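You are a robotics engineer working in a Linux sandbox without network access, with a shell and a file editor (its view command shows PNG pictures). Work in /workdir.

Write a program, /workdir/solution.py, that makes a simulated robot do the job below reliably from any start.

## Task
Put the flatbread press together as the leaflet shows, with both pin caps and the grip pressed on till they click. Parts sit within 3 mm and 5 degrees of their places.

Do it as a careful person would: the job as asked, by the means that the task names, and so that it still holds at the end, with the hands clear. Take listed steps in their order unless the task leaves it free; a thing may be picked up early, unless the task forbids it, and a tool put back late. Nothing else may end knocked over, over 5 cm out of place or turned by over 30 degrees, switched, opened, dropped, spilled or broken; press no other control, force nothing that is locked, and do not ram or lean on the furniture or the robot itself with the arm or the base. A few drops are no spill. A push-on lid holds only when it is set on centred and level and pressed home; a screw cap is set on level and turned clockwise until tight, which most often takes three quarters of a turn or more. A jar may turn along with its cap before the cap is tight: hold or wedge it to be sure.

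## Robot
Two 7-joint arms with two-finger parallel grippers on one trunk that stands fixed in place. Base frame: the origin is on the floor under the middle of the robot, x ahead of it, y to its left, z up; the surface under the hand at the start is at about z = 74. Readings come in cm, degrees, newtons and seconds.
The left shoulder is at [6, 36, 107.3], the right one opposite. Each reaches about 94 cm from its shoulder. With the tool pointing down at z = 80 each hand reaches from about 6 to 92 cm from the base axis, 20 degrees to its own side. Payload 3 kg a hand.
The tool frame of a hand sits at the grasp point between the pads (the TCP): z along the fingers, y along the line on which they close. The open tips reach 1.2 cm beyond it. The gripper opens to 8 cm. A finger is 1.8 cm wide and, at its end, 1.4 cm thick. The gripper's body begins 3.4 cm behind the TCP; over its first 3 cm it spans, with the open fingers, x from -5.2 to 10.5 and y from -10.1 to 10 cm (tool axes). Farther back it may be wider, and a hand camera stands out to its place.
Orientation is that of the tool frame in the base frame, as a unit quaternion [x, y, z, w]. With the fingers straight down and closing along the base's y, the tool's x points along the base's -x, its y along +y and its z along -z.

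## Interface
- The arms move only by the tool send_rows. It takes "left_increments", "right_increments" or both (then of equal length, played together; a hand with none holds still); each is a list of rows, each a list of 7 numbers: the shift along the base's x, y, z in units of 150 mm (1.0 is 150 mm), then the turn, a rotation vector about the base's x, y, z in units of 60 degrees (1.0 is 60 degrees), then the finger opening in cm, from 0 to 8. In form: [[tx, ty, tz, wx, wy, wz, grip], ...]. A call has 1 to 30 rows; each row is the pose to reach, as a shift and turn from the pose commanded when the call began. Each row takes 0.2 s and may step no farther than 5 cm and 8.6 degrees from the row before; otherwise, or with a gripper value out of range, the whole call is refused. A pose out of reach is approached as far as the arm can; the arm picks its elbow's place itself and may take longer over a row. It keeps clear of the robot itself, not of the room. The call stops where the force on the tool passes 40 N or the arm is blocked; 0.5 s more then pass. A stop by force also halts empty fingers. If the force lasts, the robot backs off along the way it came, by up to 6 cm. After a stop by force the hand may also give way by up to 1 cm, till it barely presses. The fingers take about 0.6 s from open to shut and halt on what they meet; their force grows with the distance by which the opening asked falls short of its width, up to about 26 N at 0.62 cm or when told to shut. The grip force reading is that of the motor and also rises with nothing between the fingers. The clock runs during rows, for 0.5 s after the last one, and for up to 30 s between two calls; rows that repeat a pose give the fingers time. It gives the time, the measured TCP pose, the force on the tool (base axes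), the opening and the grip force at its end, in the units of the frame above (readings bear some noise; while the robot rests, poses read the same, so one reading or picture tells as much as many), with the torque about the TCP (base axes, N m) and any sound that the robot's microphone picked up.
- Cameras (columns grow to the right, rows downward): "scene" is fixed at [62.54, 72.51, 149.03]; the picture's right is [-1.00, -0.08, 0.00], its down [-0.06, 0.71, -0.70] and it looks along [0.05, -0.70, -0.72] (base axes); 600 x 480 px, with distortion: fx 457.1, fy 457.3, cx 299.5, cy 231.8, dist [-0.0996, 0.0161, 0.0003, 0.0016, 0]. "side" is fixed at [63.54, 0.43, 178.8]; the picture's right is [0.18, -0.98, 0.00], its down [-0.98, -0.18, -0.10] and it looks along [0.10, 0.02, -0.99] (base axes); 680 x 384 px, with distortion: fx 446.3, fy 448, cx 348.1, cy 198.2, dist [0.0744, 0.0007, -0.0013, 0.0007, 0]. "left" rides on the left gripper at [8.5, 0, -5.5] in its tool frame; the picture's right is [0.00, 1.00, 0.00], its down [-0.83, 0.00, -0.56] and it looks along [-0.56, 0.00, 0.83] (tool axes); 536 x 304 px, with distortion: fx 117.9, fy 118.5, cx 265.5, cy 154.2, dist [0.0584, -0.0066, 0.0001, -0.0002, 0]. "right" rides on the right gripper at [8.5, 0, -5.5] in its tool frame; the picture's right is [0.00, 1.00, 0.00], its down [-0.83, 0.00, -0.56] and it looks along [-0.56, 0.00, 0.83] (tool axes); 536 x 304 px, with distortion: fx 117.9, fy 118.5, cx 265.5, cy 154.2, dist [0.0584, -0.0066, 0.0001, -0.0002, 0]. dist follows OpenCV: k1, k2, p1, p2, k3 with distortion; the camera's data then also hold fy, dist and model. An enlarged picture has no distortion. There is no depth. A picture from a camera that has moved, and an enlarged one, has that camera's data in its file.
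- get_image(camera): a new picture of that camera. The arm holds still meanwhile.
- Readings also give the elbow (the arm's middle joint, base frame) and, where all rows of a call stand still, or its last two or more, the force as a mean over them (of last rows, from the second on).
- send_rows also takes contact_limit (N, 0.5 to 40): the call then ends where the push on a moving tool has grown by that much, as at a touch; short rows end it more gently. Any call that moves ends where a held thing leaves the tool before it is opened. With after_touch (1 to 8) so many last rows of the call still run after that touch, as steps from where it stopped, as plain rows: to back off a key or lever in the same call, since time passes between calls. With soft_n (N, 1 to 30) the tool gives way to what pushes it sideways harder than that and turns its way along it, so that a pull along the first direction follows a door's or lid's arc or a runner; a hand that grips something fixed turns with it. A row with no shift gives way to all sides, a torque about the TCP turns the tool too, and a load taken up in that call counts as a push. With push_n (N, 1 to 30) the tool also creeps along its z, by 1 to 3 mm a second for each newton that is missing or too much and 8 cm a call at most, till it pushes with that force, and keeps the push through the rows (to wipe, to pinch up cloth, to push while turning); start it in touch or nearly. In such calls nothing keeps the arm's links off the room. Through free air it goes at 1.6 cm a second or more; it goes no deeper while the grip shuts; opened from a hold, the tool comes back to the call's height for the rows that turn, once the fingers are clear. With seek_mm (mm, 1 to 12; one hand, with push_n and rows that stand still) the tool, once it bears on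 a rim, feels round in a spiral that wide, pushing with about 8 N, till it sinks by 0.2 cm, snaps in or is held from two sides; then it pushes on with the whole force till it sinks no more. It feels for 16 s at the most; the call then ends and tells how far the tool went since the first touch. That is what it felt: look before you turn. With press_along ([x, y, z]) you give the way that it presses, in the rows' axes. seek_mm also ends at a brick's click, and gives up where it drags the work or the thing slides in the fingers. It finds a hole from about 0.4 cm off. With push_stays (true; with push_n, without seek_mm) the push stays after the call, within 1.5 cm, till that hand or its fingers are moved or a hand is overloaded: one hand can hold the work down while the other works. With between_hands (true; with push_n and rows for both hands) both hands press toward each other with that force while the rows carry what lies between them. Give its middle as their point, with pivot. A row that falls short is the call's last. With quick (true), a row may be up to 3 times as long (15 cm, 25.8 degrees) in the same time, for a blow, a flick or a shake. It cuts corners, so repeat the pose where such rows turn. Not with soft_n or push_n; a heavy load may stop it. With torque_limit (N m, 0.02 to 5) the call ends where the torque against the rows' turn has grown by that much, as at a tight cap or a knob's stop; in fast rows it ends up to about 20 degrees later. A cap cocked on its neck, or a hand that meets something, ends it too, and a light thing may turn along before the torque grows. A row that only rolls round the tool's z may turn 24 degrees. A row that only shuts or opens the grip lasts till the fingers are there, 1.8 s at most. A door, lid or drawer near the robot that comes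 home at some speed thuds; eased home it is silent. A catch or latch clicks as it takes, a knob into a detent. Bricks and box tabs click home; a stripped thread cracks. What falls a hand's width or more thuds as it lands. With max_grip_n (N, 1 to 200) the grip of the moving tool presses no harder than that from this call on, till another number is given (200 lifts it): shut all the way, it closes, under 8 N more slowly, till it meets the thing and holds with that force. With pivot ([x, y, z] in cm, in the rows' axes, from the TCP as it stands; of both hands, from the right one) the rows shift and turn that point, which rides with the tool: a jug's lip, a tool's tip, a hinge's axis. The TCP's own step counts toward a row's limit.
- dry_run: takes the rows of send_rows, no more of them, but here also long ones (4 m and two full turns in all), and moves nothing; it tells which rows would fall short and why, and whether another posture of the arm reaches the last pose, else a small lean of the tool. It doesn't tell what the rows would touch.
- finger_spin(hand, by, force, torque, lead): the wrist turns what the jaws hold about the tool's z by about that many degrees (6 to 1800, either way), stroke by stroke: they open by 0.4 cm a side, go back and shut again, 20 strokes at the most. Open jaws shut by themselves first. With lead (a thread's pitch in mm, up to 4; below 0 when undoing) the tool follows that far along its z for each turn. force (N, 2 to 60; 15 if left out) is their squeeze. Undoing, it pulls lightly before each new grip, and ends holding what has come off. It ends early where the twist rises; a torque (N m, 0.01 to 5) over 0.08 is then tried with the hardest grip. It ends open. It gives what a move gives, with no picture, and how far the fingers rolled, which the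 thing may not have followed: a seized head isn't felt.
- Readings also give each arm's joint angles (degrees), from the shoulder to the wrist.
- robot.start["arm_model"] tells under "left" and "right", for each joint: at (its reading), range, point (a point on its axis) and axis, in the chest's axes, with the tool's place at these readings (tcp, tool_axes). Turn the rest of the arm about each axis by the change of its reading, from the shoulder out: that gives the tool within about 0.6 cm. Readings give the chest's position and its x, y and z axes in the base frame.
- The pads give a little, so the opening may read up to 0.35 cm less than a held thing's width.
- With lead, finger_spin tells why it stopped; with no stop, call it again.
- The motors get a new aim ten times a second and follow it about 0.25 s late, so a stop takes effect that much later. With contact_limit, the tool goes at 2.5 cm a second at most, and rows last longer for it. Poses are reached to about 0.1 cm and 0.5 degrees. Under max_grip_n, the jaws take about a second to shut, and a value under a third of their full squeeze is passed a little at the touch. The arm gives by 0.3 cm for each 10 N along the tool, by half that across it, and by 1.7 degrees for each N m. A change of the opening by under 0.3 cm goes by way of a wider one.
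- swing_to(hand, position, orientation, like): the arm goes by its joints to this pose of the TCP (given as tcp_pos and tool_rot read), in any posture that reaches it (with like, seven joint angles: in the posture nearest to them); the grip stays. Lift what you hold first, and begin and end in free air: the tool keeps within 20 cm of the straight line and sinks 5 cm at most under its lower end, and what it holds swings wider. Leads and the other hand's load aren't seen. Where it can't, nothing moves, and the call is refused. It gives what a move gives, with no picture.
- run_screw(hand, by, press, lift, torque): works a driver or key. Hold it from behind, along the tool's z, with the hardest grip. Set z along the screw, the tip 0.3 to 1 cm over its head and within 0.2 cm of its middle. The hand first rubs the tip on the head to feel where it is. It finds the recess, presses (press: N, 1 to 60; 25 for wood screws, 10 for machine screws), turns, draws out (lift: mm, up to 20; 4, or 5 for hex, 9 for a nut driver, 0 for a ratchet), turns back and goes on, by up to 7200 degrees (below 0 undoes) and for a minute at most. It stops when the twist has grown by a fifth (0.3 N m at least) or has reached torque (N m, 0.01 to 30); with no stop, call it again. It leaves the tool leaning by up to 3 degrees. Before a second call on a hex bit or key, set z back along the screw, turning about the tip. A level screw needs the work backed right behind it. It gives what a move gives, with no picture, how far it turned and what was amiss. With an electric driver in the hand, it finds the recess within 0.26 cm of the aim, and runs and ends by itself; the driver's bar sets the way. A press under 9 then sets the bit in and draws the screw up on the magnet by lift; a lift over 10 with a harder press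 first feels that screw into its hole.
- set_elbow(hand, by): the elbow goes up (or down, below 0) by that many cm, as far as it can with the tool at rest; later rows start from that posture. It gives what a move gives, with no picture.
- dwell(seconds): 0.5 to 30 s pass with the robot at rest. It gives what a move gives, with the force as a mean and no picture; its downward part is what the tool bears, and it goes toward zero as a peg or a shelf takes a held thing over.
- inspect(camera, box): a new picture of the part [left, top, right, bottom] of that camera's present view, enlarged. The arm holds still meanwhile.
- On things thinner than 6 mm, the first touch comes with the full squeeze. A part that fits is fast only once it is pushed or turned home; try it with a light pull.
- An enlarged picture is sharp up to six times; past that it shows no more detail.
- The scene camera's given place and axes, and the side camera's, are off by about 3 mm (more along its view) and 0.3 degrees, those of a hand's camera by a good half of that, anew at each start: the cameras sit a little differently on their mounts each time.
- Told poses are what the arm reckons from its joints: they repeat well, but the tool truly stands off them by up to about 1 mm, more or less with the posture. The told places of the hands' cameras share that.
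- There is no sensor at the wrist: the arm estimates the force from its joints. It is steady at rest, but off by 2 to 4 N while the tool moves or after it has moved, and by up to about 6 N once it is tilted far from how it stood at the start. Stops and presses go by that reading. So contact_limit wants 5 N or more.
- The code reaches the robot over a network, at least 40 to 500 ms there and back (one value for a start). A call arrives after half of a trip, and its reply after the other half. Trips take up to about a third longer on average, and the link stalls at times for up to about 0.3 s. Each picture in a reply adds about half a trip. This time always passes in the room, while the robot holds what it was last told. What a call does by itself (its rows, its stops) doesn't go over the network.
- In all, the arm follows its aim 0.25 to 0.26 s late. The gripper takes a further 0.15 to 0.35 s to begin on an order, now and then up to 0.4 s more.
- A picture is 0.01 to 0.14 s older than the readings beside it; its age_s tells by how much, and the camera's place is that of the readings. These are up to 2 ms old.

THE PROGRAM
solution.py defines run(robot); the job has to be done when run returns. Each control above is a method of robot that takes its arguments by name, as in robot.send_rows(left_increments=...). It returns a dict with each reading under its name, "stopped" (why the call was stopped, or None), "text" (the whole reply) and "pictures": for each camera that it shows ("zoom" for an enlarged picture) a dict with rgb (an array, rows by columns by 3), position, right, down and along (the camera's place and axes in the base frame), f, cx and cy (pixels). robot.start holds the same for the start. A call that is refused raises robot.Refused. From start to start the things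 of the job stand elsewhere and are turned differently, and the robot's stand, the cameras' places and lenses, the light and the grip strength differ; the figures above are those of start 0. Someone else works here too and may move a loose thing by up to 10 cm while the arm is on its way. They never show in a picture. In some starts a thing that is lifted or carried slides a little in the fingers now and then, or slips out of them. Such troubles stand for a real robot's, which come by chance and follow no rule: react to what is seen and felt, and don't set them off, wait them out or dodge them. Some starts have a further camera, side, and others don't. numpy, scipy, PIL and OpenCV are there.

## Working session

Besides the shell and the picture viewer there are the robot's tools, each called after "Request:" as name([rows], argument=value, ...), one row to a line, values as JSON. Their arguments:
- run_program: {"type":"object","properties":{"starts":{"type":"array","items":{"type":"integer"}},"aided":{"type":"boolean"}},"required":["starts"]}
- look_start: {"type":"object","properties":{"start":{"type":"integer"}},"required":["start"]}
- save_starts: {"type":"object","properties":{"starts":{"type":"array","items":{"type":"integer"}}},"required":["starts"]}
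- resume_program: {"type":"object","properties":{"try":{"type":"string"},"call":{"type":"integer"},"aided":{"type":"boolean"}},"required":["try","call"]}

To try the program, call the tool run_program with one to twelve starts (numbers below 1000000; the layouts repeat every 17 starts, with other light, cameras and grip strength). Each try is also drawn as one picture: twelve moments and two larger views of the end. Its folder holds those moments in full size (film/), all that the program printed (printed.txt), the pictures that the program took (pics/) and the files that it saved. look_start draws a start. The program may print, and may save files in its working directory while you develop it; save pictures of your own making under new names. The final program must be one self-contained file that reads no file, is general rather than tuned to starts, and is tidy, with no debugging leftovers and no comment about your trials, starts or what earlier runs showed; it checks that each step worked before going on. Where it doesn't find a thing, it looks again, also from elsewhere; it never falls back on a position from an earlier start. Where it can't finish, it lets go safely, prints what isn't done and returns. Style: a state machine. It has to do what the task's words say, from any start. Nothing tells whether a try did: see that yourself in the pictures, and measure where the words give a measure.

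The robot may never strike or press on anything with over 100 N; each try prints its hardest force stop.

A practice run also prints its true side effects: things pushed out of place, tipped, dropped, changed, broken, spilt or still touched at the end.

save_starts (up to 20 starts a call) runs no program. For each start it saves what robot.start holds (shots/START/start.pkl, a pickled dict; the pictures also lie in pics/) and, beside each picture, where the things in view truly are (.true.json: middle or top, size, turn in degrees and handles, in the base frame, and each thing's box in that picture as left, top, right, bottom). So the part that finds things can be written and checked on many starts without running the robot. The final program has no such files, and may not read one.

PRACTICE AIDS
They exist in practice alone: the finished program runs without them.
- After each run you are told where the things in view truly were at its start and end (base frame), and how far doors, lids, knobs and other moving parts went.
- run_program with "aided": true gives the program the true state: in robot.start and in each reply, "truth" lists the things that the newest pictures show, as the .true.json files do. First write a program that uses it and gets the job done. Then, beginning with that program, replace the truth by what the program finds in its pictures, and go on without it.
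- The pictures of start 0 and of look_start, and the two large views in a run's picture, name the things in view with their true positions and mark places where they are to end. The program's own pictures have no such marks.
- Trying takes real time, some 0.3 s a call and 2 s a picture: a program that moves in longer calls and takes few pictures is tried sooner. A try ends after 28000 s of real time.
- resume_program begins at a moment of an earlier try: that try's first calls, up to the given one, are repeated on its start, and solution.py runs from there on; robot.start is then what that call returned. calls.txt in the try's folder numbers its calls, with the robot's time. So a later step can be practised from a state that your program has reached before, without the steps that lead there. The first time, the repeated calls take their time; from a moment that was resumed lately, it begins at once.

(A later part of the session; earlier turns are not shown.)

```bash
cd /workdir; cat src/f_job.py | head -420
```

```text
# ---------------------------------------------------------------- the job

HOVER = TABLE + 11
GOOD_FIT = 0.55
SURVEY_PLACES = (((70, 24), (70, -16)), ((62, 8), (63, -30)), ((72, 38), (66, -4)))
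SIDESTEPS = ((0, 0), (0, 0), (0, 0.25), (0, -0.25), (0.25, 0), (-0.25, 0), (0, 0.5), (0, -0.5))
SAGS = (0, 7, -7, 15, -15, 24, -24, 35, -35)
AWKWARD = 8
MOST_TROUBLES = 10


def around(solids, margin):
    """Points that enclose the solids with a margin."""
    points = skin_of(solids, 3.0)
    return np.vstack([points + margin * offset for offset in (X, Y, -X, -Y)])


def hovering(tool):
    """The pose drawn back along the fingers till it is above everything on the table."""
    return tool @ shift(z=min((HOVER - tool[2, 3]) / tool[2, 2], -6))


class Assembly:
    """The state machine. Each state is a method that returns the next one."""

    def __init__(self, robot):
        self.robot = robot
        self.left, self.right = self.arms = [Arm(robot, side) for side in ("left", "right")]
        self.arm = self.left
        self.base = Thing(BASE, frame())
        self.part = self.plan = self.way = None
        self.fitted, self.loose, self.shunned = [], [], []
        self.calibrated, self.idle_forces = set(), {}
        self.troubles = self.misses = self.relays = 0
        self.lost_track = True

    def run(self, state):
        while state:
            try:
                state = state()
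            except (Trouble, self.robot.Refused) as trouble:
                print(f"Trouble: {trouble}.")
                self.troubles += 1
                self.lost_track |= isinstance(trouble, Lost)
                if state == self.give_up:
                    return
                state = self.recover if self.troubles < MOST_TROUBLES else self.give_up

    # ------------------------------------------------------------ what is known

    @property
    def step(self):
        return STEPS[len(self.fitted)]

    def fitted_part(self, kind):
        return [part for part in self.fitted if part.kind is kind][-1]

    def home(self):
        if self.step.kind is GRIP:
            return self.fitted_part(LEVER).pose @ GRIP_HOME
        return self.base.pose @ self.step.home

    def others(self, *left_out):
        """The solids of all known things but the part in work and those left out."""
        things = (self.base, *self.fitted, *self.loose)
        return solids_of(thing for thing in things if thing not in (None, self.part, *left_out))

    def move_press(self, pose):
        """Takes the base to stand in that pose; the fitted parts go along with it."""
        change = pose @ inverse(self.base.pose)
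        self.base.pose = pose
        for part in self.fitted:
            part.pose = change @ part.pose

    def other_arm(self, arm):
        return self.right if arm is self.left else self.left

    def shortfall(self):
        """How far the part is short of its place along its way there; infinite if it is off that way."""
        kind, offset = self.part.kind, inverse(self.home()) @ self.part.pose
        if kind.stroke:
            lined_up = math.hypot(*offset[1:3, 3]) < 0.5 and offset[0, 0] > 0.97 and offset[0, 3] < 0.6
            return -offset[0, 3] if lined_up else math.inf
        hinge = kind.solids[1].pose
        distance, angle = apart(hinge, offset @ hinge)
        return 0.0 if kind is self.step.kind and distance < 0.45 and angle < 4 else math.inf

    def plan_part(self, part, doubt=0.0):
        """How to take a part so as to fit it, or else so as to lay it down for a better grasp.

        A part that was only seen from afar may lie higher than it seemed, by the doubt.
        """
        def plan_for(uses):
            return plan_taking(self.arms, Thing(kind, raised(part.pose, doubt)), self.others(), uses, self.shunned)

        self.part, kind, home = part, part.kind, self.home()
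        if kind is TOPPLED_LEVER:
            plan = plan_for(offering_ways)
        else:
            plan = plan_for(lambda _, grasp: fitting_ways(kind, grasp, home))
        if plan and (plan.cost < AWKWARD or self.relays):
            return plan
        spots = self.relay_spots()
        relay = plan_for(lambda _, grasp: laying_ways(kind, grasp, spots))
        return relay._replace(cost=relay.cost + AWKWARD) if relay else plan

    def relay_spots(self):
        near = self.part.pose[:3, 3] if self.part.kind is PLATE else (60, 0, TABLE)
        return free_spots(self.part.kind, self.home(), self.others(), near)

    # ------------------------------------------------------------ moving and measuring

    def travel(self, arm, goal):
        """Goes up, across and down to the goal."""
        obstacles = self.others() + self.other_arm(arm).solids()
        if self.part and not self.arm.load:
            obstacles += solids_of([self.part])
        height = transit_height(arm, goal, obstacles)
        for pose in [raised(end, max(height - end[2, 3], 0)) for end in (arm.aim, goal)] + [goal]:
            if max(apart(arm.aim, pose)) > 0.5:
                arm.move(pose)

    def send_away(self, arm):
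        if apart(arm.aim, arm.park)[0] > 2:
            self.travel(arm, arm.park)

    def draw_back(self, arm):
        """Lets go of anything between the fingers and backs out along them."""
        if arm.gap > 0.5:
            arm.set_fingers(min(8.0, max(arm.opening, arm.gap + FINGER_ROOM * (arm.opening == 0))))
        if arm.aim[2, 3] < HOVER - 1:
            arm.move(hovering(arm.aim), 2.0)

    def two_views(self, hover, solids):
        """Pictures of the solids from beside the hovering pose and from the pose itself."""
        arm = self.arm
        across = unit(hover[:3, 1] * (1, 1, 0))
        across *= 7 if across @ (arm.shoulder - hover[:3, 3]) > 0 else -7
        pictures = []
        for pose in (frame(across) @ hover, hover):
            self.travel(arm, pose)
            if arm.opening < 8:
                arm.set_fingers(8.0)
            pictures.append(arm.look(around(solids, 2.5)))
        return pictures

    def search(self, pictures, kind):
        """Seeks a thing that is not yet known, and a part on the base if it is nowhere else."""
        fit = seek(pictures, kind, self.others(), self.others())
        if fit.quality < GOOD_FIT and kind.holds and not kind.stroke:
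            fit = seek(pictures, kind, self.others(), self.others(self.base))
        return fit

    def fit_part(self, pictures, kind, guess):
        """Fits a part as resting the way it commonly does, unless it clearly leans otherwise."""
        free = fit_lying(pictures, kind, guess, self.others())
        on_its_tip = kind is PIN and free.pose[2, 3] < TABLE + PIN.height
        resting = fit_lying(pictures, kind, free.pose, self.others(), slope=5 * on_its_tip)
        return resting if resting.quality > free.quality - 0.08 else free

    def measure_part(self, pictures):
        """Measures the part where it is thought to be, or else wherever the pictures show it."""
        kinds = (LEVER, TOPPLED_LEVER) if self.step.kind is LEVER else (self.step.kind,)
        fits = {kind: self.fit_part(pictures, kind, self.part.pose) for kind in kinds}
        if best_fit(fits.values()).quality < 0.75:
            found = self.search(pictures, self.step.kind)
            for kind in kinds if found.quality else ():
                fits[kind] = best_fit([fits[kind], self.fit_part(pictures, kind, found.pose)])
        kind = max(kinds, key=lambda each: fits[each].quality)
        pose, quality, *_ = fits[kind]
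        if quality < GOOD_FIT:
            raise Lost(f"the {kind.name} is not where it was last seen")
        self.part.kind, self.part.pose = kind, along(pose[:3, 3], pose[:3, 0]) if kind.stroke else pose
        if kind.seam:
            self.find_mouth(pictures)

    def find_mouth(self, pictures):
        """Turns a cap or the grip so that its x points out of its mouth."""
        poses = (self.part.pose, self.part.pose @ turn(Z, 180))
        for self.part.pose in sorted(poses, key=lambda pose: mouth_evidence(pictures, self.part.kind, pose)):
            if self.shortfall() < self.part.kind.stroke:
                break

    def measure_load(self, picture):
        """Finds how the part sits in the fingers; tells whether it was found."""
        arm, load = self.arm, self.arm.load
        best = Fit()
        for sag in SAGS[:1] if load.kind is CAP else SAGS:
            fit = fit_pose([picture], load.kind.solids, arm.pose @ turn(Y, sag) @ load.pose,
                           (0.1, 0.05, 0.1, 0, 1.5, 0.5), self.others(), spacing=0.15)
            if fit.quality > best.quality + 0.15:
                best = fit
            if best.quality > 0.7:
                break
        if best.quality > 0.45:
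            load.pose = inverse(arm.pose) @ best.pose
        return best.quality > 0.45

    def measure_press(self, pictures, play=1.0):
        spread = play * np.array((0.5, 0.5, 0, 0, 0, 2))
        fit = fit_pose(pictures, BASE.solids, self.base.pose, spread, self.others(self.base), 0.3 + 0.6 * play, 0.15)
        if fit.quality > 0.5 and fit.seen > 45:
            self.move_press(fit.pose)
        elif play == 1 or fit.seen > 100:
            raise Lost("the base is not where it was last seen")

    def measure_hinged(self, pictures, kind):
        """Finds how a pinned part has swung aside within the play of its hinge."""
        part = self.fitted_part(kind)
        home, hinge = self.base.pose @ STEPS[self.fitted.index(part)].home, frame(kind.solids[1].pose[:3, 3])
        fit = fit_pose(pictures, placed(kind.solids, inverse(hinge)), home @ hinge, (0, 0.05, 0, 0, 0, 1.5),
                       self.others(part), spacing=0.15)
        part.pose = fit.pose @ inverse(hinge) if fit.quality > 0.45 else home

    def look_past_load(self, points):
        """A picture in which the held part is measured and then counted as standing in the way."""
        arm = self.arm
        load = placed(solids_of([arm.load]), arm.pose)
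        picture = arm.look(np.vstack([points, around(load[-2:], 0.8)]), self.other_arm(arm).solids())
        self.measure_load(picture)
        picture.screens += placed(solids_of([arm.load]), arm.pose)
        return picture

    def look_at_load(self):
        """Measures the held part; tells whether it was found."""
        arm = self.arm
        return self.measure_load(arm.look(around(placed(solids_of([arm.load]), arm.pose), 1.5)))

    def aim_anew(self):
        """Sets the chosen way of fitting the part by the latest measurements."""
        ways = fitting_ways(self.part.kind, inverse(self.arm.load.pose), self.home())
        chosen = self.way.poses[-1]
        self.way = easiest(self.arm, (Way(sum(apart(chosen, way.poses[-1])), way.poses) for way in ways))
        if not self.way.poses or apart(chosen, self.way.poses[-1])[1] > 6:
            raise Trouble(f"the {self.part.kind.name} has shifted in the fingers")

    def pull_off(self):
        """Draws the held part back along its axis, lightly; tells whether it came."""
        arm = self.arm
        start = arm.aim
        gone = (inverse(self.home()) @ start @ arm.load.pose)[0, 3] + self.part.kind.stroke
        if arm.move(frame(-(gone + 0.7) * self.home()[:3, 0]) @ start, 0.2, touch=8):
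            return True
        if apart(start, arm.pose)[0] > 0.7:
            raise Trouble(f"the {self.part.kind.name} sticks")
        arm.move(start)
        return False

    def heard_click(self):
        return any("snap" in sound or "click" in sound for arm in self.arms for sound in arm.sounds)

    # ------------------------------------------------------------ states

    def survey(self):
        """Looks over the table, from further places if need be, till the base and a part are seen."""
        free = [arm for arm in self.arms if not arm.load]
        if self.arm.load:
            self.send_away(self.arm)
        for places in SURVEY_PLACES:
            near, far = [], []
            for arm in sorted(free, key=lambda a: a.sign * (a.aim[1, 3] - places[a is self.right][1])):
                x, y = places[arm is self.right]
                for aside in (-5 * arm.sign, 5 * arm.sign):
                    self.travel(arm, upright(x, y + aside, TABLE + 30) @ turn(Y, 10))
                    if arm.opening < 8:
                        arm.set_fingers(8.0)
                    if arm not in self.calibrated and arm.calibrate():
                        self.calibrated.add(arm)
                    near.append(arm.look([(52, y - 24, TABLE), (52, y + 24, TABLE), (98, y, TABLE + 3)]))
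                far.append(arm.look([(85, -35, TABLE), (85, 45, TABLE), (115, 0, TABLE + 10)]))
            if self.calibrated.issuperset(free) and self.recognise(near, far):
                self.lost_track = False
                return self.carry if self.arm.load else self.choose
        raise Trouble("the base or the next part is not to be seen")

    def recognise(self, near, far):
        """Finds all things anew; tells whether the base and the next part are among them."""
        leaflet = best_fit(seek([picture], LEAFLET, (), ()) for picture in far)
        leaflets = [Thing(LEAFLET, leaflet.pose)] if leaflet.quality > GOOD_FIT else []
        for picture in near:
            picture.screens += solids_of(leaflets)
        fitted = placed(solids_of(self.fitted), inverse(self.base.pose))
        fit = seek(near, dataclasses.replace(BASE, solids=BASE.solids + fitted), (), ())
        unmoved = fit.quality and apart(fit.pose, self.base.pose)[0] < 2
        if fit.quality < (0.3 if unmoved else GOOD_FIT):
            return False
        self.move_press(fit.pose)
        if self.arm.load:
            return True
        self.part, self.loose = None, leaflets
        parts = sorted((step.kind for step in STEPS[len(self.fitted):]), key=lambda kind: kind is PIN)
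        for kind in (*parts, BOARD, REST):
            fit = self.search(near, kind)
            if fit.quality > GOOD_FIT:
                self.loose.append(Thing(kind, self.under_parts(fit.pose) if kind is BOARD else fit.pose))
        return not parts or any(thing.kind is self.step.kind for thing in self.loose)

    def under_parts(self, pose):
        """The board's pose, turned the way round that puts its cradles under the parts."""
        def gap(pose):
            middles = apply(pose, [solid.pose[:3, 3] for solid in BOARD.solids[1:]])
            return np.min([solid.distance(middles) for solid in self.others()], axis=0).clip(0, 3).sum()

        return min(pose, pose @ turn(Z, 180), key=gap)

    def choose(self):
        """Picks out the part for the next step."""
        if len(self.fitted) == len(STEPS):
            return self.true_up
        parts = [thing for thing in self.loose if thing.kind.name == self.step.kind.name]
        if not parts:
            return self.survey
        for part in parts:
            if part.kind.seam and part.pose[:3, 0] @ self.home()[:3, 0] < 0:
                part.pose = part.pose @ turn(Z, 180)
        plans = [(plan, part) for part in parts for plan in [self.plan_part(part, 0.8)] if plan]
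        if not plans:
            raise Lost(f"no {self.step.kind.name} lies where a hand can take it")
        self.plan, self.part = min(plans, key=lambda entry: entry[0].cost)
        return self.approach

    def approach(self):
        """Goes over the part and measures it from close by."""
        for _ in range(2):
            self.arm, hover = self.plan.arm, hovering(self.plan.tool)
            self.send_away(self.other_arm(self.arm))
            self.measure_part(self.two_views(hover, solids_of([self.part])))
            if not self.part.kind.seam and self.shortfall() < 3.5:
                return self.accept
            self.plan = self.plan_part(self.part)
            if not self.plan:
                raise Trouble(f"the {self.part.kind.name} lies where no hand can take it")
            if self.plan.arm is self.arm and apart(hover, hovering(self.plan.tool))[1] < 40:
                break
        return self.pick

    def pick(self):
        """Takes the part, a little higher each time the fingers also catch its cradle."""
        arm = self.arm = self.plan.arm
        tool, kind = self.plan.tool, self.part.kind
        self.send_away(self.other_arm(arm))
        self.travel(arm, hovering(tool))
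        arm.set_fingers(kind.width + FINGER_ROOM)
        if not arm.move(tool, 0.5, touch=8):
            self.shunned.append(tool)
            raise Trouble(f"the hand met something on its way down to the {kind.name}")
        arm.set_fingers(0.0)
        for _ in range(3):
            if kind.width + 0.1 < arm.gap < kind.width + 0.6:
                arm.set_fingers(kind.width + FINGER_ROOM)
                arm.move(arm.aim @ shift(z=-0.12))
                arm.set_fingers(0.0)
        if abs(arm.gap - kind.width) > 0.15:
            self.shunned.append(tool)
            raise Trouble(f"the fingers closed to {arm.gap} cm, which is not the {kind.name}")
        arm.load = Thing(kind, inverse(arm.aim) @ tool @ inverse(self.plan.grasp))
        if self.shortfall() < kind.stroke and not self.pull_off():
            return self.release
        arm.move(raised(arm.aim, 3.5), 1.0)
        self.misses = 0
        return self.carry

    def hand_over(self):
        """Passes a lever that was taken while it lay on its side to the other hand."""
        giver, taker = self.arm, self.other_arm(self.arm)
        way = easiest(giver, offering_ways(giver, inverse(giver.load.pose)))
        if not way.poses:
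            return self.lay_down
        self.travel(giver, way.poses[0])
        self.look_at_load()
        grasp = upright(4.5, 0, LEVER.depths[0])
        tool = giver.pose @ giver.load.pose @ turn(X, 90 * giver.sign) @ grasp
        self.travel(taker, tool @ shift(z=-10))
        taker.set_fingers(LEVER.width + 2 * FINGER_ROOM)
        if taker.move(tool, 0.5, touch=8):
            taker.set_fingers(0.0)
        if abs(taker.gap - LEVER.width) > 0.25:
            raise Trouble("the other hand did not get hold of the lever")
        self.arm, self.part.kind, taker.load = taker, LEVER, Thing(LEVER, inverse(grasp))
        giver.set_fingers(LEVER.width + 2 * FINGER_ROOM)
        giver.move(giver.aim @ shift(z=-14))
        return self.carry

    def carry(self):
        """Brings the part over its place and measures the press from there."""
        arm, kind = self.arm, self.part.kind
        self.send_away(self.other_arm(arm))
        found = self.look_at_load()
        if kind is TOPPLED_LEVER:
            return self.hand_over
        self.way = easiest(arm, fitting_ways(kind, inverse(arm.load.pose), self.home()), kind.width, self.others())
        if not found or not self.way.poses:
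            return self.lay_down
        views = []
        for x, y, z in kind.lookouts:
            lookouts = (shift(x - back, y * arm.sign, z) @ self.way.poses[0] for back in range(0, 10, 2))
            self.travel(arm, min(lookouts, key=lambda pose: arm.strain(pose) == math.inf))
            views.append(self.look_past_load(around(solids_of([self.base]), 0.5)))
        self.measure_press(views)
        if kind is GRIP:
            self.measure_hinged(views, LEVER)
        self.aim_anew()
        self.travel(arm, raised(self.way.poses[0], 4))
        return self.brace if kind is CAP else self.line_up

    def lay_down(self):
        """Lays the part on the table, to take it again in a better way."""
        arm, kind = self.arm, self.part.kind
        way = easiest(arm, laying_ways(kind, inverse(arm.load.pose), self.relay_spots()), kind.width, self.others())
        tool = way.poses[0] if way.poses else self.plan.tool
        self.travel(arm, raised(tool, 3))
        arm.move(raised(tool, -0.05), 0.3, touch=7)
        self.part.pose = arm.pose @ arm.load.pose
        self.draw_back(arm)
        self.relays += 1
        self.plan = self.plan_part(self.part, 0.2)
        if self.relays > 3 or not self.plan:
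            raise Trouble(f"no grasp was found in which the {kind.name} can be fitted")
        return self.approach
```

```bash
cd /workdir; sed -n 420,600p src/f_job.py; cat src/d_arm.py
```

```text
    def brace(self):
        """Pushes the pin home with the other hand's shut fingers, which stay against its head."""
        helper, pin = self.other_arm(self.arm), self.fitted_part(PIN)
        home = self.base.pose @ STEPS[len(self.fitted) - 1].home
        hand = [solid for pose in (self.arm.aim, *self.way.poses) for solid in self.arm.solids(pose)]
        way = easiest(helper, bracing_ways(home), 0.0, self.others(pin) + placed(PIN.solids, home) + hand)
        if not way.poses:
            raise Trouble("the head of the pin is out of reach")
        start, end = way.poses
        self.travel(helper, raised(start, 7))
        helper.set_fingers(0.0)
        if not helper.move(start, 0.5, touch=8):
            raise Trouble("the hand met something on its way down behind the pin")
        self.idle_forces[helper] = helper.force
        helper.move(frame(0.35 * home[:3, 0]) @ end, 0.25, touch=9)
        if (end[:3, 3] - helper.pose[:3, 3]) @ home[:3, 0] > 0.3:
            raise Trouble("the pin does not go home")
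        pin.pose = home
        return self.line_up

    def line_up(self):
        """Measures the held part and its place in one picture and sets the one before the other."""
        arm, kind = self.arm, self.part.kind
        if self.misses == len(SIDESTEPS):
            raise Trouble(f"the {kind.name} does not go into its place")
        arm.move(raised(self.way.poses[0], 2.0 if kind.stroke else 0.0), 1.5)
        joint = kind.solids[-1 if kind.stroke else 1]
        for _ in range(4):
            picture = self.look_past_load(around([joint.at(self.home())], 3))
            self.measure_press([picture], 0.15)
            self.aim_anew()
            aside = (inverse(self.home()) @ arm.pose @ arm.load.pose @ joint.pose)[1, 3]
            distance, angle = apart(arm.pose, self.way.poses[0])
            if kind.stroke or (abs(aside) < 0.04 and distance < 0.25 and angle < 1):
                break
            arm.move(self.way.poses[0] if distance > 0.25 or angle > 1 else frame(-aside * self.home()[:3, 1]) @ arm.aim)
        return self.slide_on if kind.stroke else self.seat

    def seat(self):
        """Lowers the plate or the lever, swaying a little where its hinge enters the fork."""
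        arm, across, down = self.arm, self.home()[:3, 1], self.way.poses[-1]
        sways = SIDESTEPS[self.misses][1] / 2 + 0.12 * np.sin(np.arange(17) * np.pi / 4)
        entry = [frame(sway * across - (0.25 + 0.04 * i) * Z) @ arm.aim for i, sway in enumerate(sways)]
        if arm.follow(entry, contact_limit=10):
            arm.move(raised(down, -0.2), 0.25, touch=6)
        if arm.pose[2, 3] < down[2, 3] + 0.5:
            return self.release
        self.misses += 1
        arm.move(raised(arm.aim, OVER_FORK + 1), 1.0)
        return self.carry

    def slide_on(self):
        """Slides a pin into its bore, or a cap or the grip onto its end."""
        arm, home, (start, *_, end) = self.arm, self.home(), self.way.poses
        for each in self.arms:
            each.sounds.clear()
        arm.move(frame(home[:3, 1:3] @ SIDESTEPS[self.misses]) @ start, 1.0)
        self.idle_forces[arm] = arm.force
        arm.move(end, 0.25, touch=9)
        if apart(arm.pose, end)[0] < 0.6:
            return self.release if self.part.kind is PIN else self.press
        if not self.pull_off():
            return self.release
        self.misses += 1
        return self.line_up

    def press(self):
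        """Presses a cap or the grip on till it clicks; at a cap both hands push alike."""
        axis = self.home()[:3, 0]
        ways = {self.arm: axis}
        if self.part.kind is CAP:
            ways[self.other_arm(self.arm)] = -axis
        for _ in range(30):
            pushes = {arm: (self.idle_forces[arm] - arm.force) @ way for arm, way in ways.items()}
            if self.heard_click():
                return self.release
            if max(pushes.values()) > 28 or apart(self.arm.pose, self.way.poses[-1])[0] > 0.8:
                break
            arm = min(pushes, key=pushes.get)
            arm.move(frame(0.08 * ways[arm]) @ arm.aim)
        for arm, way in ways.items():
            arm.move(frame(-0.015 * pushes[arm] * way) @ arm.aim)
        if not self.pull_off():
            return self.release
        raise Trouble(f"the {self.part.kind.name} did not click on")

    def release(self):
        self.part.pose = self.arm.pose @ self.arm.load.pose
        self.draw_back(self.other_arm(self.arm))
        self.draw_back(self.arm)
        self.send_away(self.other_arm(self.arm))
        return self.check

    def check(self):
        """Looks whether the part sits in its place."""
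        kind = self.part.kind
        pictures = self.two_views(self.arm.aim, solids_of([self.part]) + placed(kind.solids, self.home() @ shift(3)))
        self.measure_part(pictures)
        for picture in pictures:
            picture.screens += solids_of([self.part])
        self.measure_press(pictures)
        if self.shortfall() > (3.5 if kind is PIN else 0.6):
            raise Trouble(f"the {kind.name} does not sit in its place")
        return self.accept

    def accept(self):
        print(f"The {self.step.name} is in place.")
        self.loose = [thing for thing in self.loose if thing is not self.part]
        self.fitted.append(self.part)
        self.part, self.shunned = None, []
        self.troubles = self.relays = 0
        return self.choose

    def true_up(self):
        """Looks at the whole press, and pinches plate and lever into line if they lie askew."""
        pinch = self.base.pose @ shift(1.5, 0, 6.1)
        ways = [Way(0.0, [pinch @ turn(Y, lean) @ turn(Z, spin) @ DOWN]) for lean in (0, -10) for spin in (0, 180)]
        options = {arm: easiest(arm, ways, LEVER.width, solids_of(self.loose)) for arm in self.arms}
        arm = self.arm = min(options, key=lambda each: options[each].cost)
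        self.send_away(self.other_arm(arm))
        for tool in options[arm].poses * 3:
            pictures = self.two_views(raised(tool, 10), solids_of([self.base]))
            self.measure_press(pictures)
            for kind in (PLATE, LEVER):
                self.measure_hinged(pictures, kind)
            ends = (self.fitted_part(PLATE).pose, self.fitted_part(LEVER).pose @ GRIP_HOME)
            if all(abs((inverse(self.base.pose) @ end)[1, 3]) < 0.15 for end in ends):
                break
            arm.set_fingers(LEVER.width + 2 * FINGER_ROOM)
            middle = (inverse(self.base.pose) @ tool)[1, 3] * self.base.pose[:3, 1]
            if arm.move(frame(-middle) @ tool, 0.5, touch=8):
                arm.set_fingers(0.0)
            self.draw_back(arm)
        return self.finish

    def finish(self):
        for arm in self.arms:
            self.send_away(arm)
        print("The press is put together.")

    def recover(self):
        """Gets the hands clear after a trouble and takes the step up again."""
        arm = self.arm
        arm.follow([arm.aim])
        self.draw_back(self.other_arm(arm))
        if not arm.load:
            self.draw_back(arm)
            return self.survey if self.lost_track else self.choose
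        self.part.pose = arm.pose @ arm.load.pose
        if self.shortfall() < self.part.kind.stroke:
            return self.release
        arm.move(raised(arm.aim, max(HOVER - arm.aim[2, 3], 0)))
        if self.misses == len(SIDESTEPS):
            return self.lay_down
        return self.survey if self.lost_track else self.carry

    def give_up(self):
        """Says what is not done, sets down what is held and gets the hands clear."""
        print("Not done:", ", ".join(step.name for step in STEPS[len(self.fitted):]) or "the last look at the press")
        self.draw_back(self.other_arm(self.arm))
        if self.arm.load and self.shortfall() >= self.part.kind.stroke:
            self.travel(self.arm, raised(self.plan.tool, 3))
            self.arm.move(self.plan.tool, 0.3, touch=7)
        self.draw_back(self.arm)
        for arm in self.arms:
            self.send_away(arm)


def run(robot):
    assembly = Assembly(robot)
    assembly.run(assembly.survey)
# ---------------------------------------------------------------- the arms

class Trouble(Exception):
    """Something did not go as it should."""


class Lost(Trouble):
    """A thing is no longer where it was thought to be."""


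def upright(x, y, z, spin=0.0):
    return shift(x, y, z) @ turn(Z, spin) @ DOWN


def raised(pose, height):
    return shift(z=height) @ pose


class Arm:
    """One arm with its hand and camera. The aim is the pose that it was last told to take."""

    def __init__(self, robot, side):
        self.robot, self.side = robot, side
        self.sign = 1 if side == "left" else -1
        self.park = upright(57, 43 * self.sign, 88)
        self.mount, self.gains = MOUNT, (1, 1, 1)
        self.load, self.sounds, self.bias = None, [], np.zeros(3)
        reading = robot.dwell(seconds=0.5)
        self.shoulder = np.array(reading["chest position"]) + (6, 36 * self.sign, 0)
        self.read(reading)
        self.opening = min(self.gap, 8.0)
        self.wide = Picture(robot.get_image(camera=side)["pictures"][side])
        self.aim = self.wide.pose @ inverse(MOUNT)
        self.bias, self.pose = self.aim[:3, 3] - self.pose[:3, 3], self.aim

    def read(self, reply):
        axes = Rotation.from_quat(reply[f"{self.side}_tool_rot"]).as_matrix()
        self.pose = frame(reply[f"{self.side}_tcp_pos"] + self.bias, axes)
        self.force = np.array(reply[f"{self.side}_contact_force"])
        self.gap = reply[f"{self.side}_finger_gap"]
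        self.sounds += [line for line in reply["text"].splitlines() if line.startswith("heard")]

    def solids(self, pose=None):
        return placed(hand_solids(round(self.gap, 1)), self.pose if pose is None else pose)

    def _lean_and_spin(self, pose):
        """The tool's lean from upright as a rotation vector, its spin, and the wrist's share of that."""
        lean = unit(np.cross(-Z, pose[:3, 2])) * math.degrees(math.acos(np.clip(-pose[2, 2], -1, 1)))
        out = pose[:3, 3] - self.shoulder
        middle = math.degrees(math.atan2(out[1], out[0])) - 45 * self.sign
        twist = (heading(turn(lean, -1) @ pose @ DOWN) - middle + 180) % 360 - 180
        return lean, middle + twist, twist

    def strain(self, pose):
        """How awkward a pose is for the arm; infinite if it is out of reach."""
        lean, _, twist = self._lean_and_spin(pose)
        wrist = (pose[:3, 3] - self.shoulder) @ pose[:3, :3] - 20.7 * Z
        spare = 71.6 - math.hypot(wrist[2], math.hypot(*wrist[:2]) - 8.8)
        if spare < 0.3 or abs(twist) > 152 or lean @ lean > 56 ** 2:
            return math.inf
        return lean @ lean / 30 ** 2 + 1 / spare

    def between(self, start, end, step):
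        """Poses from one to the other, by the way round that the wrist can go."""
        ends = [np.r_[pose[:3, 3], np.hstack(self._lean_and_spin(pose)[:2])] for pose in (start, end)]
        change = ends[1] - ends[0]
        count = math.ceil(max(np.linalg.norm(change[:3]) / step, np.linalg.norm(change[3:]) / 7, 0.1))
        return [frame(v[:3]) @ turn(v[3:6], 1) @ turn(Z, v[6]) @ DOWN
                for v in np.linspace(*ends, count + 1)[1:]]

    def rows(self, poses):
        changes = (difference(self.aim, pose) for pose in poses)
        return [[*map(float, offset / 15), *map(float, rotation / 60), float(self.opening)]
                for offset, rotation in changes]

    def follow(self, poses, **options):
        """Plays the poses; tells whether the last was reached without a stop."""
        reply = self.robot.send_rows(**{f"{self.side}_increments": self.rows(poses)}, **options)
        self.read(reply)
        fell_short = "out of reach" in reply["text"]
        self.aim = self.pose if reply["stopped"] or fell_short else poses[-1]
        if self.load and self.gap < self.load.kind.width - 0.5:
            name, self.load = self.load.kind.name, None
            raise Lost(f"the {name} slipped out of the fingers")
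        return not reply["stopped"] and apart(self.aim, poses[-1])[0] < 0.3

    def move(self, goal, step=3.5, touch=None):
        """Goes straight to the goal. With a touch force, tells whether it got there untouched."""
        poses = self.between(self.aim, goal, min(step, 2.5) if self.load else step)
        options = {"contact_limit": touch} if touch else {}
        arrived = all(self.follow(poses[i:i + 24], **options) for i in range(0, len(poses), 24))
        if not arrived and not touch:
            raise Trouble(f"the {self.side} arm was stopped on its way")
        return arrived

    def set_fingers(self, opening):
        self.opening, self.load = opening, None
        self.follow([self.aim])

    def look(self, points, screens=()):
        """An enlarged picture of the part of the view that holds the points."""
        self.wide.pose = self.pose @ self.mount
        pixels = self.wide.project(points)
        low, high = (np.clip(p, 0, self.wide.size - 1) for p in (pixels.min(axis=0), pixels.max(axis=0)))
        half = np.maximum((high - low) / 2, self.wide.size / 12)
        middle = np.clip((low + high) / 2, half, self.wide.size - 1 - half)
        box = [int(v) for v in (*(middle - half), *(middle + half))]
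        data = self.robot.inspect(camera=self.side, box=box)["pictures"]["zoom"]
        self.aim = self.pose = Picture.told_pose(data) @ inverse(MOUNT)
        return Picture(data, self.pose @ self.mount, self.gains, [*self.solids()[:5], *screens])

    def calibrate(self):
        """Finds how the camera sits, and its colour cast, from the open fingers."""
        picture = self.look(apply(self.pose, [(2, -6, 2), (2, 6, 2), (0, -6, -1), (0, 6, -1)]))
        picture.pose, picture.screens = MOUNT, []
        pads, spread = placed(OPEN_PADS, inverse(MOUNT)), (0.2, 0.2, 0.3, 0, 0, 0.2)
        fit = best_fit(fit_pose([picture], pads, MOUNT @ shift(x), spread, spacing=0.06) for x in (0, -0.3, 0.3))
        if fit.quality < 0.8:
            return False
        picture.pose = self.mount = MOUNT @ inverse(fit.pose) @ MOUNT
        strips = [(0.9, y, z) for y in (-5.2, 5.2) for z in np.linspace(-0.2, 0.7, 8)]
        white = np.median(picture.sample(picture.project(strips)), axis=0)
        self.gains = np.clip(white.mean() / white, 0.88, 1.14)
        return True
```

```bash
cd /workdir; cat src/e_plan.py; cat dev/build.py dev/debug.py dev/drops.py
```

```text
# ---------------------------------------------------------------- planning

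Way = collections.namedtuple("Way", "cost poses margin", defaults=(-0.05,))
Plan = collections.namedtuple("Plan", "cost arm tool grasp")
NO_WAY = Way(math.inf, ())
ROLLS = (0, -4, 4, -8, 8, -12, 12, -16, 16, -20, 20)
LEANS = (0, -10, 10, -20, 20, -30, 30, -38, 38, -45, 45)
FINGER_ROOM = 1.4
OVER_FORK = 2.7


def skin_of(solids, spacing):
    return np.vstack([solid.skin(spacing) for solid in solids])


@functools.lru_cache(maxsize=None)
def hand_skin(width):
    """Points on the fingers, both shut on that width and just opened, and on the rest of the hand."""
    fingers = hand_solids(width)[:4] + (hand_solids(width + FINGER_ROOM)[:4] if width else [])
    return skin_of(fingers, 0.6), skin_of(hand_solids(width)[4:], 1.3)


def clearance(points, obstacles, enough=3.0):
    """The least distance of the points from the table and the obstacles."""
    middle = points.mean(axis=0)
    radius = np.linalg.norm(points - middle, axis=1).max() + enough
    near = (solid.distance(points).min() for solid in obstacles if solid.distance(middle) < radius)
    return min(enough, points[:, 2].min() - TABLE - 0.35, *near)


def crowding(pose, width, obstacles, margin):
    """How cramped the hand is in that pose; infinite if it would touch, or the fingers lack the margin."""
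    fingers, body = (apply(pose, points) for points in hand_skin(width))
    if clearance(fingers, obstacles, 0.5) < margin:
        return math.inf
    room = clearance(body, obstacles, 1.5)
    return 1 / room - 1 / 1.5 if room > 0.25 else math.inf


def easiest(arm, ways, width=0.0, obstacles=None):
    """The way with the least strain and, if obstacles are given, the least crowding."""
    strained = (way._replace(cost=way.cost + max(map(arm.strain, way.poses))) for way in ways)
    best = NO_WAY
    for cost, poses, margin in sorted(strained, key=lambda way: way.cost):
        for pose in poses:
            if cost < best.cost and obstacles is not None:
                cost += crowding(pose, width, obstacles, margin) / len(poses)
        if cost < best.cost:
            best = Way(cost, poses)
    return best


def grasps(kind):
    """The poses of the tool in a part's frame in which it can hold the part, each with a cost."""
    leans = LEANS if kind.stroke else LEANS[:3]
    for hold, depth, lean, spin in itertools.product(kind.holds, kind.depths, leans, (0, 180)):
        yield depth + kind.holds.index(hold) / 5, shift(*hold) @ turn(Y, lean) @ turn(Z, spin) @ DOWN @ shift(z=-depth)
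    if kind is CAP:
        yield from ((0.5, upright(0, 0, 0.4, spin)) for spin in (-90, 90))


def taking_ways(arm, part, grasp, shunned):
    """The ways to get that grasp. Turning the hand far costs a little, and what has failed before more."""
    rolls = range(0, 360, 20) if abs(part.pose[2, 0]) > 0.7 else ROLLS if part.kind.stroke else (0,)
    tools = (part.pose @ turn(X, roll) @ grasp for roll in rolls)
    return [Way(np.abs(tool - arm.aim)[:3, :3].max() / 4 + sum(np.abs(tool - bad)[:3, :3].max() < 0.1 for bad in shunned),
                [tool]) for tool in tools]


def fitting_ways(kind, grasp, home):
    """The ways to fit a part so held: each goes from just before its place to the end of its travel."""
    if abs(grasp[1, 1]) < 0.9 or np.sign(grasp[0, 0]) not in kind.sides:
        return []
    if not kind.stroke:
        return [Way(0.0, [raised(home @ grasp, OVER_FORK), home @ grasp])]
    rests = (0.7, 1.5, 2.3, 3.0) if kind is PIN else (0.0,)
    travels = [np.linspace(kind.stroke + 0.6, rest, 5 if kind is GRIP else 2) for rest in rests]
    return [Way(backs[-1], [home @ turn(X, roll) @ shift(-back) @ grasp for back in backs], 0.22)
            for roll in ROLLS for backs in travels]


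def offering_ways(arm, grasp):
    """The way to hold a toppled lever out so that the other hand can take it by its proper sides."""
    return [Way(0.0, [shift(57, 0, TABLE + 15) @ turn(X, -45 * arm.sign) @ grasp])] if grasp[0, 0] > 0 else []


def plan_taking(arms, part, obstacles, uses, shunned=()):
    """The best arm and grasp to take the part such that one of uses(arm, grasp) can follow."""
    options = []
    for arm, (cost, grasp) in itertools.product(arms, grasps(part.kind)):
        taking = taking_ways(arm, part, grasp, shunned)
        bound = cost + easiest(arm, taking).cost
        if bound < math.inf:
            using = uses(arm, grasp)
            options.append((bound + easiest(arm, using).cost, cost, arm, grasp, taking, using))
    best = Plan(math.inf, None, None, None)
    for bound, cost, arm, grasp, taking, using in sorted(options, key=lambda option: option[0]):
        if bound >= best.cost:
            break
        way = easiest(arm, taking, part.kind.width, obstacles)
        if cost + way.cost < best.cost:
            cost += way.cost + easiest(arm, using, part.kind.width, obstacles).cost
            if cost < best.cost:
                best = Plan(cost, arm, way.poses[0], grasp)
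    return best if best.arm else None


def free_spots(kind, home, obstacles, near):
    """Bare places on the table where a part can lie turned as it is to be fitted, the best first."""
    skin = apply(turn(Z, heading(home)), skin_of(kind.solids, 1.0))
    spots = table_grid(2.5, TABLE - skin[:, 2].min())
    spots = spots[spots[:, 0] + skin[:, 0].min() > 54]
    distances = np.linalg.norm((spots + skin.mean(axis=0) - near)[:, :2], axis=1)
    scored = []
    for i in np.argsort(distances)[:150]:
        room = min(solid.distance(skin + spots[i]).min() for solid in obstacles)
        if room > 1.5:
            scored.append((distances[i] + 30 / room, frame(spots[i]) @ turn(Z, heading(home))))
    return [pose for _, pose in sorted(scored, key=lambda entry: entry[0])[:24:3]]


def laying_ways(kind, grasp, spots):
    """The ways to lay a part down. A cap may be let go askew, to tip onto its side."""
    tips = (0, -25, 25) if kind is CAP else (0,)
    return [Way(rank / 4 + abs(tip) / 15 + 8 * fall, [raised(spot, abs(tip) / 70 + fall) @ turn(Y, tip) @ grasp])
            for rank, spot in enumerate(spots) for tip in tips for fall in (0, 0.2, 0.4)]


def bracing_ways(pin_home):
    """The ways to bear on the head of a pin with shut fingers: from where it may jut out till it is home."""
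    tips = skin_of(hand_solids(0.0)[:2], 0.2)
    for slew, roll, lean, spin in itertools.product((0, -30, -55), (0, -10, 10), (-25, -35, -45), (0, 180)):
        tool = turn(Z, slew) @ turn(X, roll) @ turn(Y, lean) @ turn(Z, spin) @ DOWN
        points = apply(tool, tips)
        foremost = points[:, 0].max()
        _, y, z = points[points[:, 0] > foremost - 0.2].mean(axis=0)
        yield Way(abs(slew) / 30, [pin_home @ shift(-0.9 - foremost - back, -y, -z) @ tool for back in (3.8, 0.3)])


def transit_height(arm, goal, obstacles):
    """The lowest height at which hand and load pass clear over to the goal."""
    points = skin_of(hand_solids(round(arm.gap, 1)) + solids_of([arm.load] if arm.load else []), 1.5)
    rooms = {}
    for height in np.arange(min(arm.aim[2, 3], goal[2, 3]), 110, 2.0):
        ends = (raised(pose, max(height - pose[2, 3], 0)) for pose in (arm.aim, goal))
        rooms[height] = min(clearance(apply(pose, points), obstacles, 1.5) for pose in arm.between(*ends, 2.0))
        if rooms[height] >= 1.2:
            break
    return max(rooms, key=rooms.get)
import glob,sys
parts=[open(f).read().rstrip('\n') for f in sorted(glob.glob('/workdir/src/*.py'))]
s='\n\n\n'.join(parts)+'\n'
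if 'final' not in sys.argv:
    s+='_TRUTH_SRC=%r\n'%open('/workdir/dev/truthpose.py').read()+open('/workdir/dev/debug.py').read()
    for f in sys.argv[1:]: s+=('RESUME=%r\n'%('/workdir/'+f) if f.endswith('.pkl') else open(f).read())
open('/workdir/solution.py','w').write(s);compile(s,'solution.py','exec');print(len(s.split('\n')),'lines')


# ================= development instrumentation (not in the final file)
import pickle as _pk, time as _tm, sys as _sys
np.set_printoptions(precision=2, suppress=True, linewidth=200)
_S = dict(n=0, truth=[], t=0.0, calls=0)
exec(_TRUTH_SRC)
import builtins as _b
_log = open('log.txt', 'w')
def print(*a, file=None, flush=True):
    _b.print(*a, file=file or _log, flush=True)
    if not file and str(a[0]).startswith(('Trouble', 'Not done', 'The press', 'real')): _b.print('#%d' % _S['calls'], *a)
def _err(kind, pose):
    best = None
    for t in _S['truth']:
        k, T = true_pose(t)
        if k and k.name == kind.name:
            off = {PIN: 3.25, LEVER: 9.95, TOPPLED_LEVER: 9.95, GRIP: -0.15}.get(k, 0)
            c = apply(pose, (1.75, 0, 2) if k is PLATE else (0, 0, 3.85) if k is BASE else (9.65, 0, 13.3) if k is LEAFLET else (off, 0, {BOARD: 1.45, REST: 1.05}.get(k, 0)))
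            e = c - t['centre']
            if best is None or np.linalg.norm(e) < np.linalg.norm(best[0]): best = (e, t)
    return ' ERR %s (%s,%s)' % (best[0], best[1]['yaw'], best[1]['tilt']) if best else ''
def _ps(T): return '%s h%.1f p%.1f' % (T[:3, 3], heading(T), math.degrees(math.asin(np.clip(T[2, 0], -1, 1))))
class _Robot:
    def __init__(s, r): s._r = r; s.Refused = r.Refused; s.start = r.start
    def __getattr__(s, name):
        def call(**kw):
            r = getattr(s._r, name)(**kw); _S['calls'] += 1
            _S['t'] = r.get('t', _S['t'])
            if name == 'inspect':
                _S['truth'] = r.get('truth') or []; _S['data'] = r['pictures']['zoom']
            if name == 'send_rows':
                side = [k for k in kw if 'incr' in k][0].split('_')[0]
                x = [l[:110] for l in r['text'].split('\n') if not l.startswith(('left_', 'right_', 'chest', 't:', 'left joints', 'right joints', 'stops so'))]
                x = ['TOUCH' if 'as was asked' in l else l for l in x]
                if x or 'contact_limit' in kw or _S.get('state') == 'press':
                    print('      #%d' % _S['calls'], side[0], r[side + '_tcp_pos'], 'F', r[side + '_contact_force'], 'gap', r[side + '_finger_gap'], r[side + '_gripper_force'], x or '')
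                elif kw[side + '_increments'][-1][-1] == 0 and _S.get('state') == 'pick':
                    print('      #%d' % _S['calls'], side[0], r[side + '_tcp_pos'], 'gap', r[side + '_finger_gap'], r[side + '_gripper_force'])
            return r
        return call
_look = Arm.look
def _look2(self, points, screens=()):
    a = self.pose; p = _look(self, points, screens); _S['n'] += 1; p.n = _S['n']
    print('   look v%d' % p.n, *difference(a, self.pose), file=_flog, flush=True)
    d = dict(_S['data']); cv2.imwrite('v%03d.png' % p.n, d.pop('rgb')[..., ::-1])
    job = _S['job']
    world = [(t.kind.name, t.pose, t is job.part) for t in (job.base, *job.fitted, *job.loose) if t]
    _pk.dump(dict(data=d, pose=p.pose, tool=self.pose, gap=self.gap, gains=self.gains, truth=_S['truth'], side=self.side, state=_S.get('state'), world=world,
                  part=job.part and (job.part.kind.name, job.part.pose), load=self.load and (self.load.kind.name, self.load.pose), other=(job.other_arm(self).pose, job.other_arm(self).gap)), open('v%03d.pkl' % p.n, 'wb'))
    return p
Arm.look = _look2
_follow = Arm.follow
_flog = open('follow.txt', 'w')
def _follow2(self, poses, **o):
    a = self.aim
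    try: return _follow(self, poses, **o)
    finally:
        print('#%d' % _S['calls'], _S.get('state'), self.side[0], len(poses), 'by', *difference(a, poses[-1]), 'err', *difference(poses[-1], self.pose), 'F', self.force, file=_flog, flush=True)
Arm.follow = _follow2
_fit_pose = fit_pose
def fit_pose(*a, **k):
    f = _fit_pose(*a, **k); _S.setdefault('fits', []).append(f); return f
_fit_lying = fit_lying
def fit_lying(*a, **k):
    f = _fit_lying(*a, **k); _S['fits'][-2:] = [f]; return f
_seek = seek
def seek(pictures, kind, others, known):
    f = _seek(pictures, kind, others, known)
    print('    seek', 'v%d' % pictures[-1].n, kind.name, 'q%.2f' % f.quality, f.pose is not None and _ps(f.pose) + _err(kind, f.pose)); return f
def _wrap(name, show):
    old = getattr(Assembly, name)
    def new(self, *a):
        _S['fits'] = []
        try: return old(self, *a)
        finally:
            b = max(_S['fits'], key=lambda f: f.quality)
            print('   ', name[8:], 'v%d' % _S['n'], 'q%.2f/%.0f' % (b.quality, b.seen), show(self, *a))
    setattr(Assembly, name, new)
def _show_part(s, pics):
    k, T = s.part.kind, s.part.pose
    return k.name + ' TOPPLED' * (k is TOPPLED_LEVER) + ' ' + _ps(T) + _err(k, T) + (' mouth %.2f/%.2f' % (mouth_evidence(pics, k, T), mouth_evidence(pics, k, T @ turn(Z, 180))) if k.seam else '')
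_wrap('measure_part', _show_part)
_wrap('measure_load', lambda s, p: 'off ' + _ps(s.plan.grasp @ s.arm.load.pose) + _err(s.part.kind, s.arm.pose @ s.arm.load.pose))
_wrap('measure_press', lambda s, *p: _ps(s.base.pose) + _err(BASE, s.base.pose))
_wrap('measure_hinged', lambda s, p, k: k.name + ' ' + _ps(inverse(s.base.pose) @ s.fitted_part(k).pose) + _err(k, s.fitted_part(k).pose))
_OBJ = {k.name: k for k in (BASE, BOARD, REST, LEAFLET, PLATE, LEVER, PIN, CAP, GRIP)}
_OBJ['toppled'] = TOPPLED_LEVER
_OBJ.update({c.__name__: c for c in (Thing, Arm, Way, Plan, Picture, Solid, Fit)})
class _P(_pk.Pickler):
    def persistent_id(s, o): return next((k for k, v in _OBJ.items() if v is o), None)
class _U(_pk.Unpickler):
    def persistent_load(s, k): return _OBJ[k]
def _state(name):
    old = getattr(Assembly, name)
    def new(self):
        _S['state'] = name; _S['job'] = self
        extra = ''
        if name == 'pick': l, sp, _ = self.arm._lean_and_spin(self.plan.tool); extra = '%s cost %.1f lean %s spin %.0f' % (self.arm.side, self.plan.cost, l[:2].round(), sp)
        print('[%.0fs #%d] %s' % (_S['t'], _S['calls'], name), extra)
        _P(open('st%d_%s.pkl' % (_S['calls'], name), 'wb')).dump((self.__dict__, _S['n']))
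        return old(self)
    setattr(Assembly, name, new)
for _n in 'survey approach pick hand_over carry lay_down brace line_up seat slide_on press release check true_up recover give_up'.split(): _state(_n)
def run(robot):
    t0 = _tm.time(); c0 = _tm.process_time()
    _OBJ['robot'] = _Robot(robot)
    if 'RESUME' in globals():
        job = Assembly.__new__(Assembly); job.__dict__, _S['n'] = _U(open(RESUME, 'rb')).load()
        n, name = RESUME.split('/st')[-1][:-4].split('_', 1); _S['calls'] = int(n); _S['job'] = job
        if 'experiment' in globals(): return experiment(job)
        job.run(getattr(job, name))
    else:
        job = Assembly(_OBJ['robot']); job.run(job.survey)
    print('real %.0fs cpu %.0fs pictures %d' % (_tm.time() - t0, _tm.process_time() - c0, _S['n']))
# test aid: lets go of the load at random moments (stands in for slips)
import random as _rnd
MOST_TROUBLES = 6
_D = dict(rng=None, left=None, load=None, done=set())
_follow3 = Arm.follow
def _follow4(self, poses, **o):
    job = _S.get('job')
    if _D['rng'] is None: _D['rng'] = _rnd.Random(str(self.robot.start['left_tcp_pos']) + str(self.robot.start['pictures']['left']['rgb'].sum()))
    rng = _D['rng']
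    if self.load and self.load is not _D['load']:
        _D['load'] = self.load; n = len(job.fitted); _D['left'] = None
        if n not in _D['done'] and rng.random() < DROP.get(self.load.kind.name, 0):
            d = apart(self.aim @ self.load.pose, job.home())[0]
            _D['left'] = rng.uniform(1, d + 16)
        if rng.random() < 0.7: _D['done'].add(n)
    if self.load and _D['left'] is not None and not o:
        last = self.aim
        for i, p in enumerate(poses):
            _D['left'] -= apart(last, p)[0]; last = p
            if _D['left'] < 0:
                _D['left'] = None; w = self.load.kind.width
                rows = self.rows(poses[:i + 1] + [p] * 8)
                for r in rows[i:i + 4]: r[-1] = w + 1.0
                reply = self.robot.send_rows(**{f"{self.side}_increments": rows})
                self.read(reply); self.aim = self.pose
                print('Trouble? DROPPED', self.load.kind.name, _S.get('state'), p[:3, 3])
                return _follow3(self, [self.aim])
    return _follow3(self, poses, **o)
Arm.follow = _follow4
```

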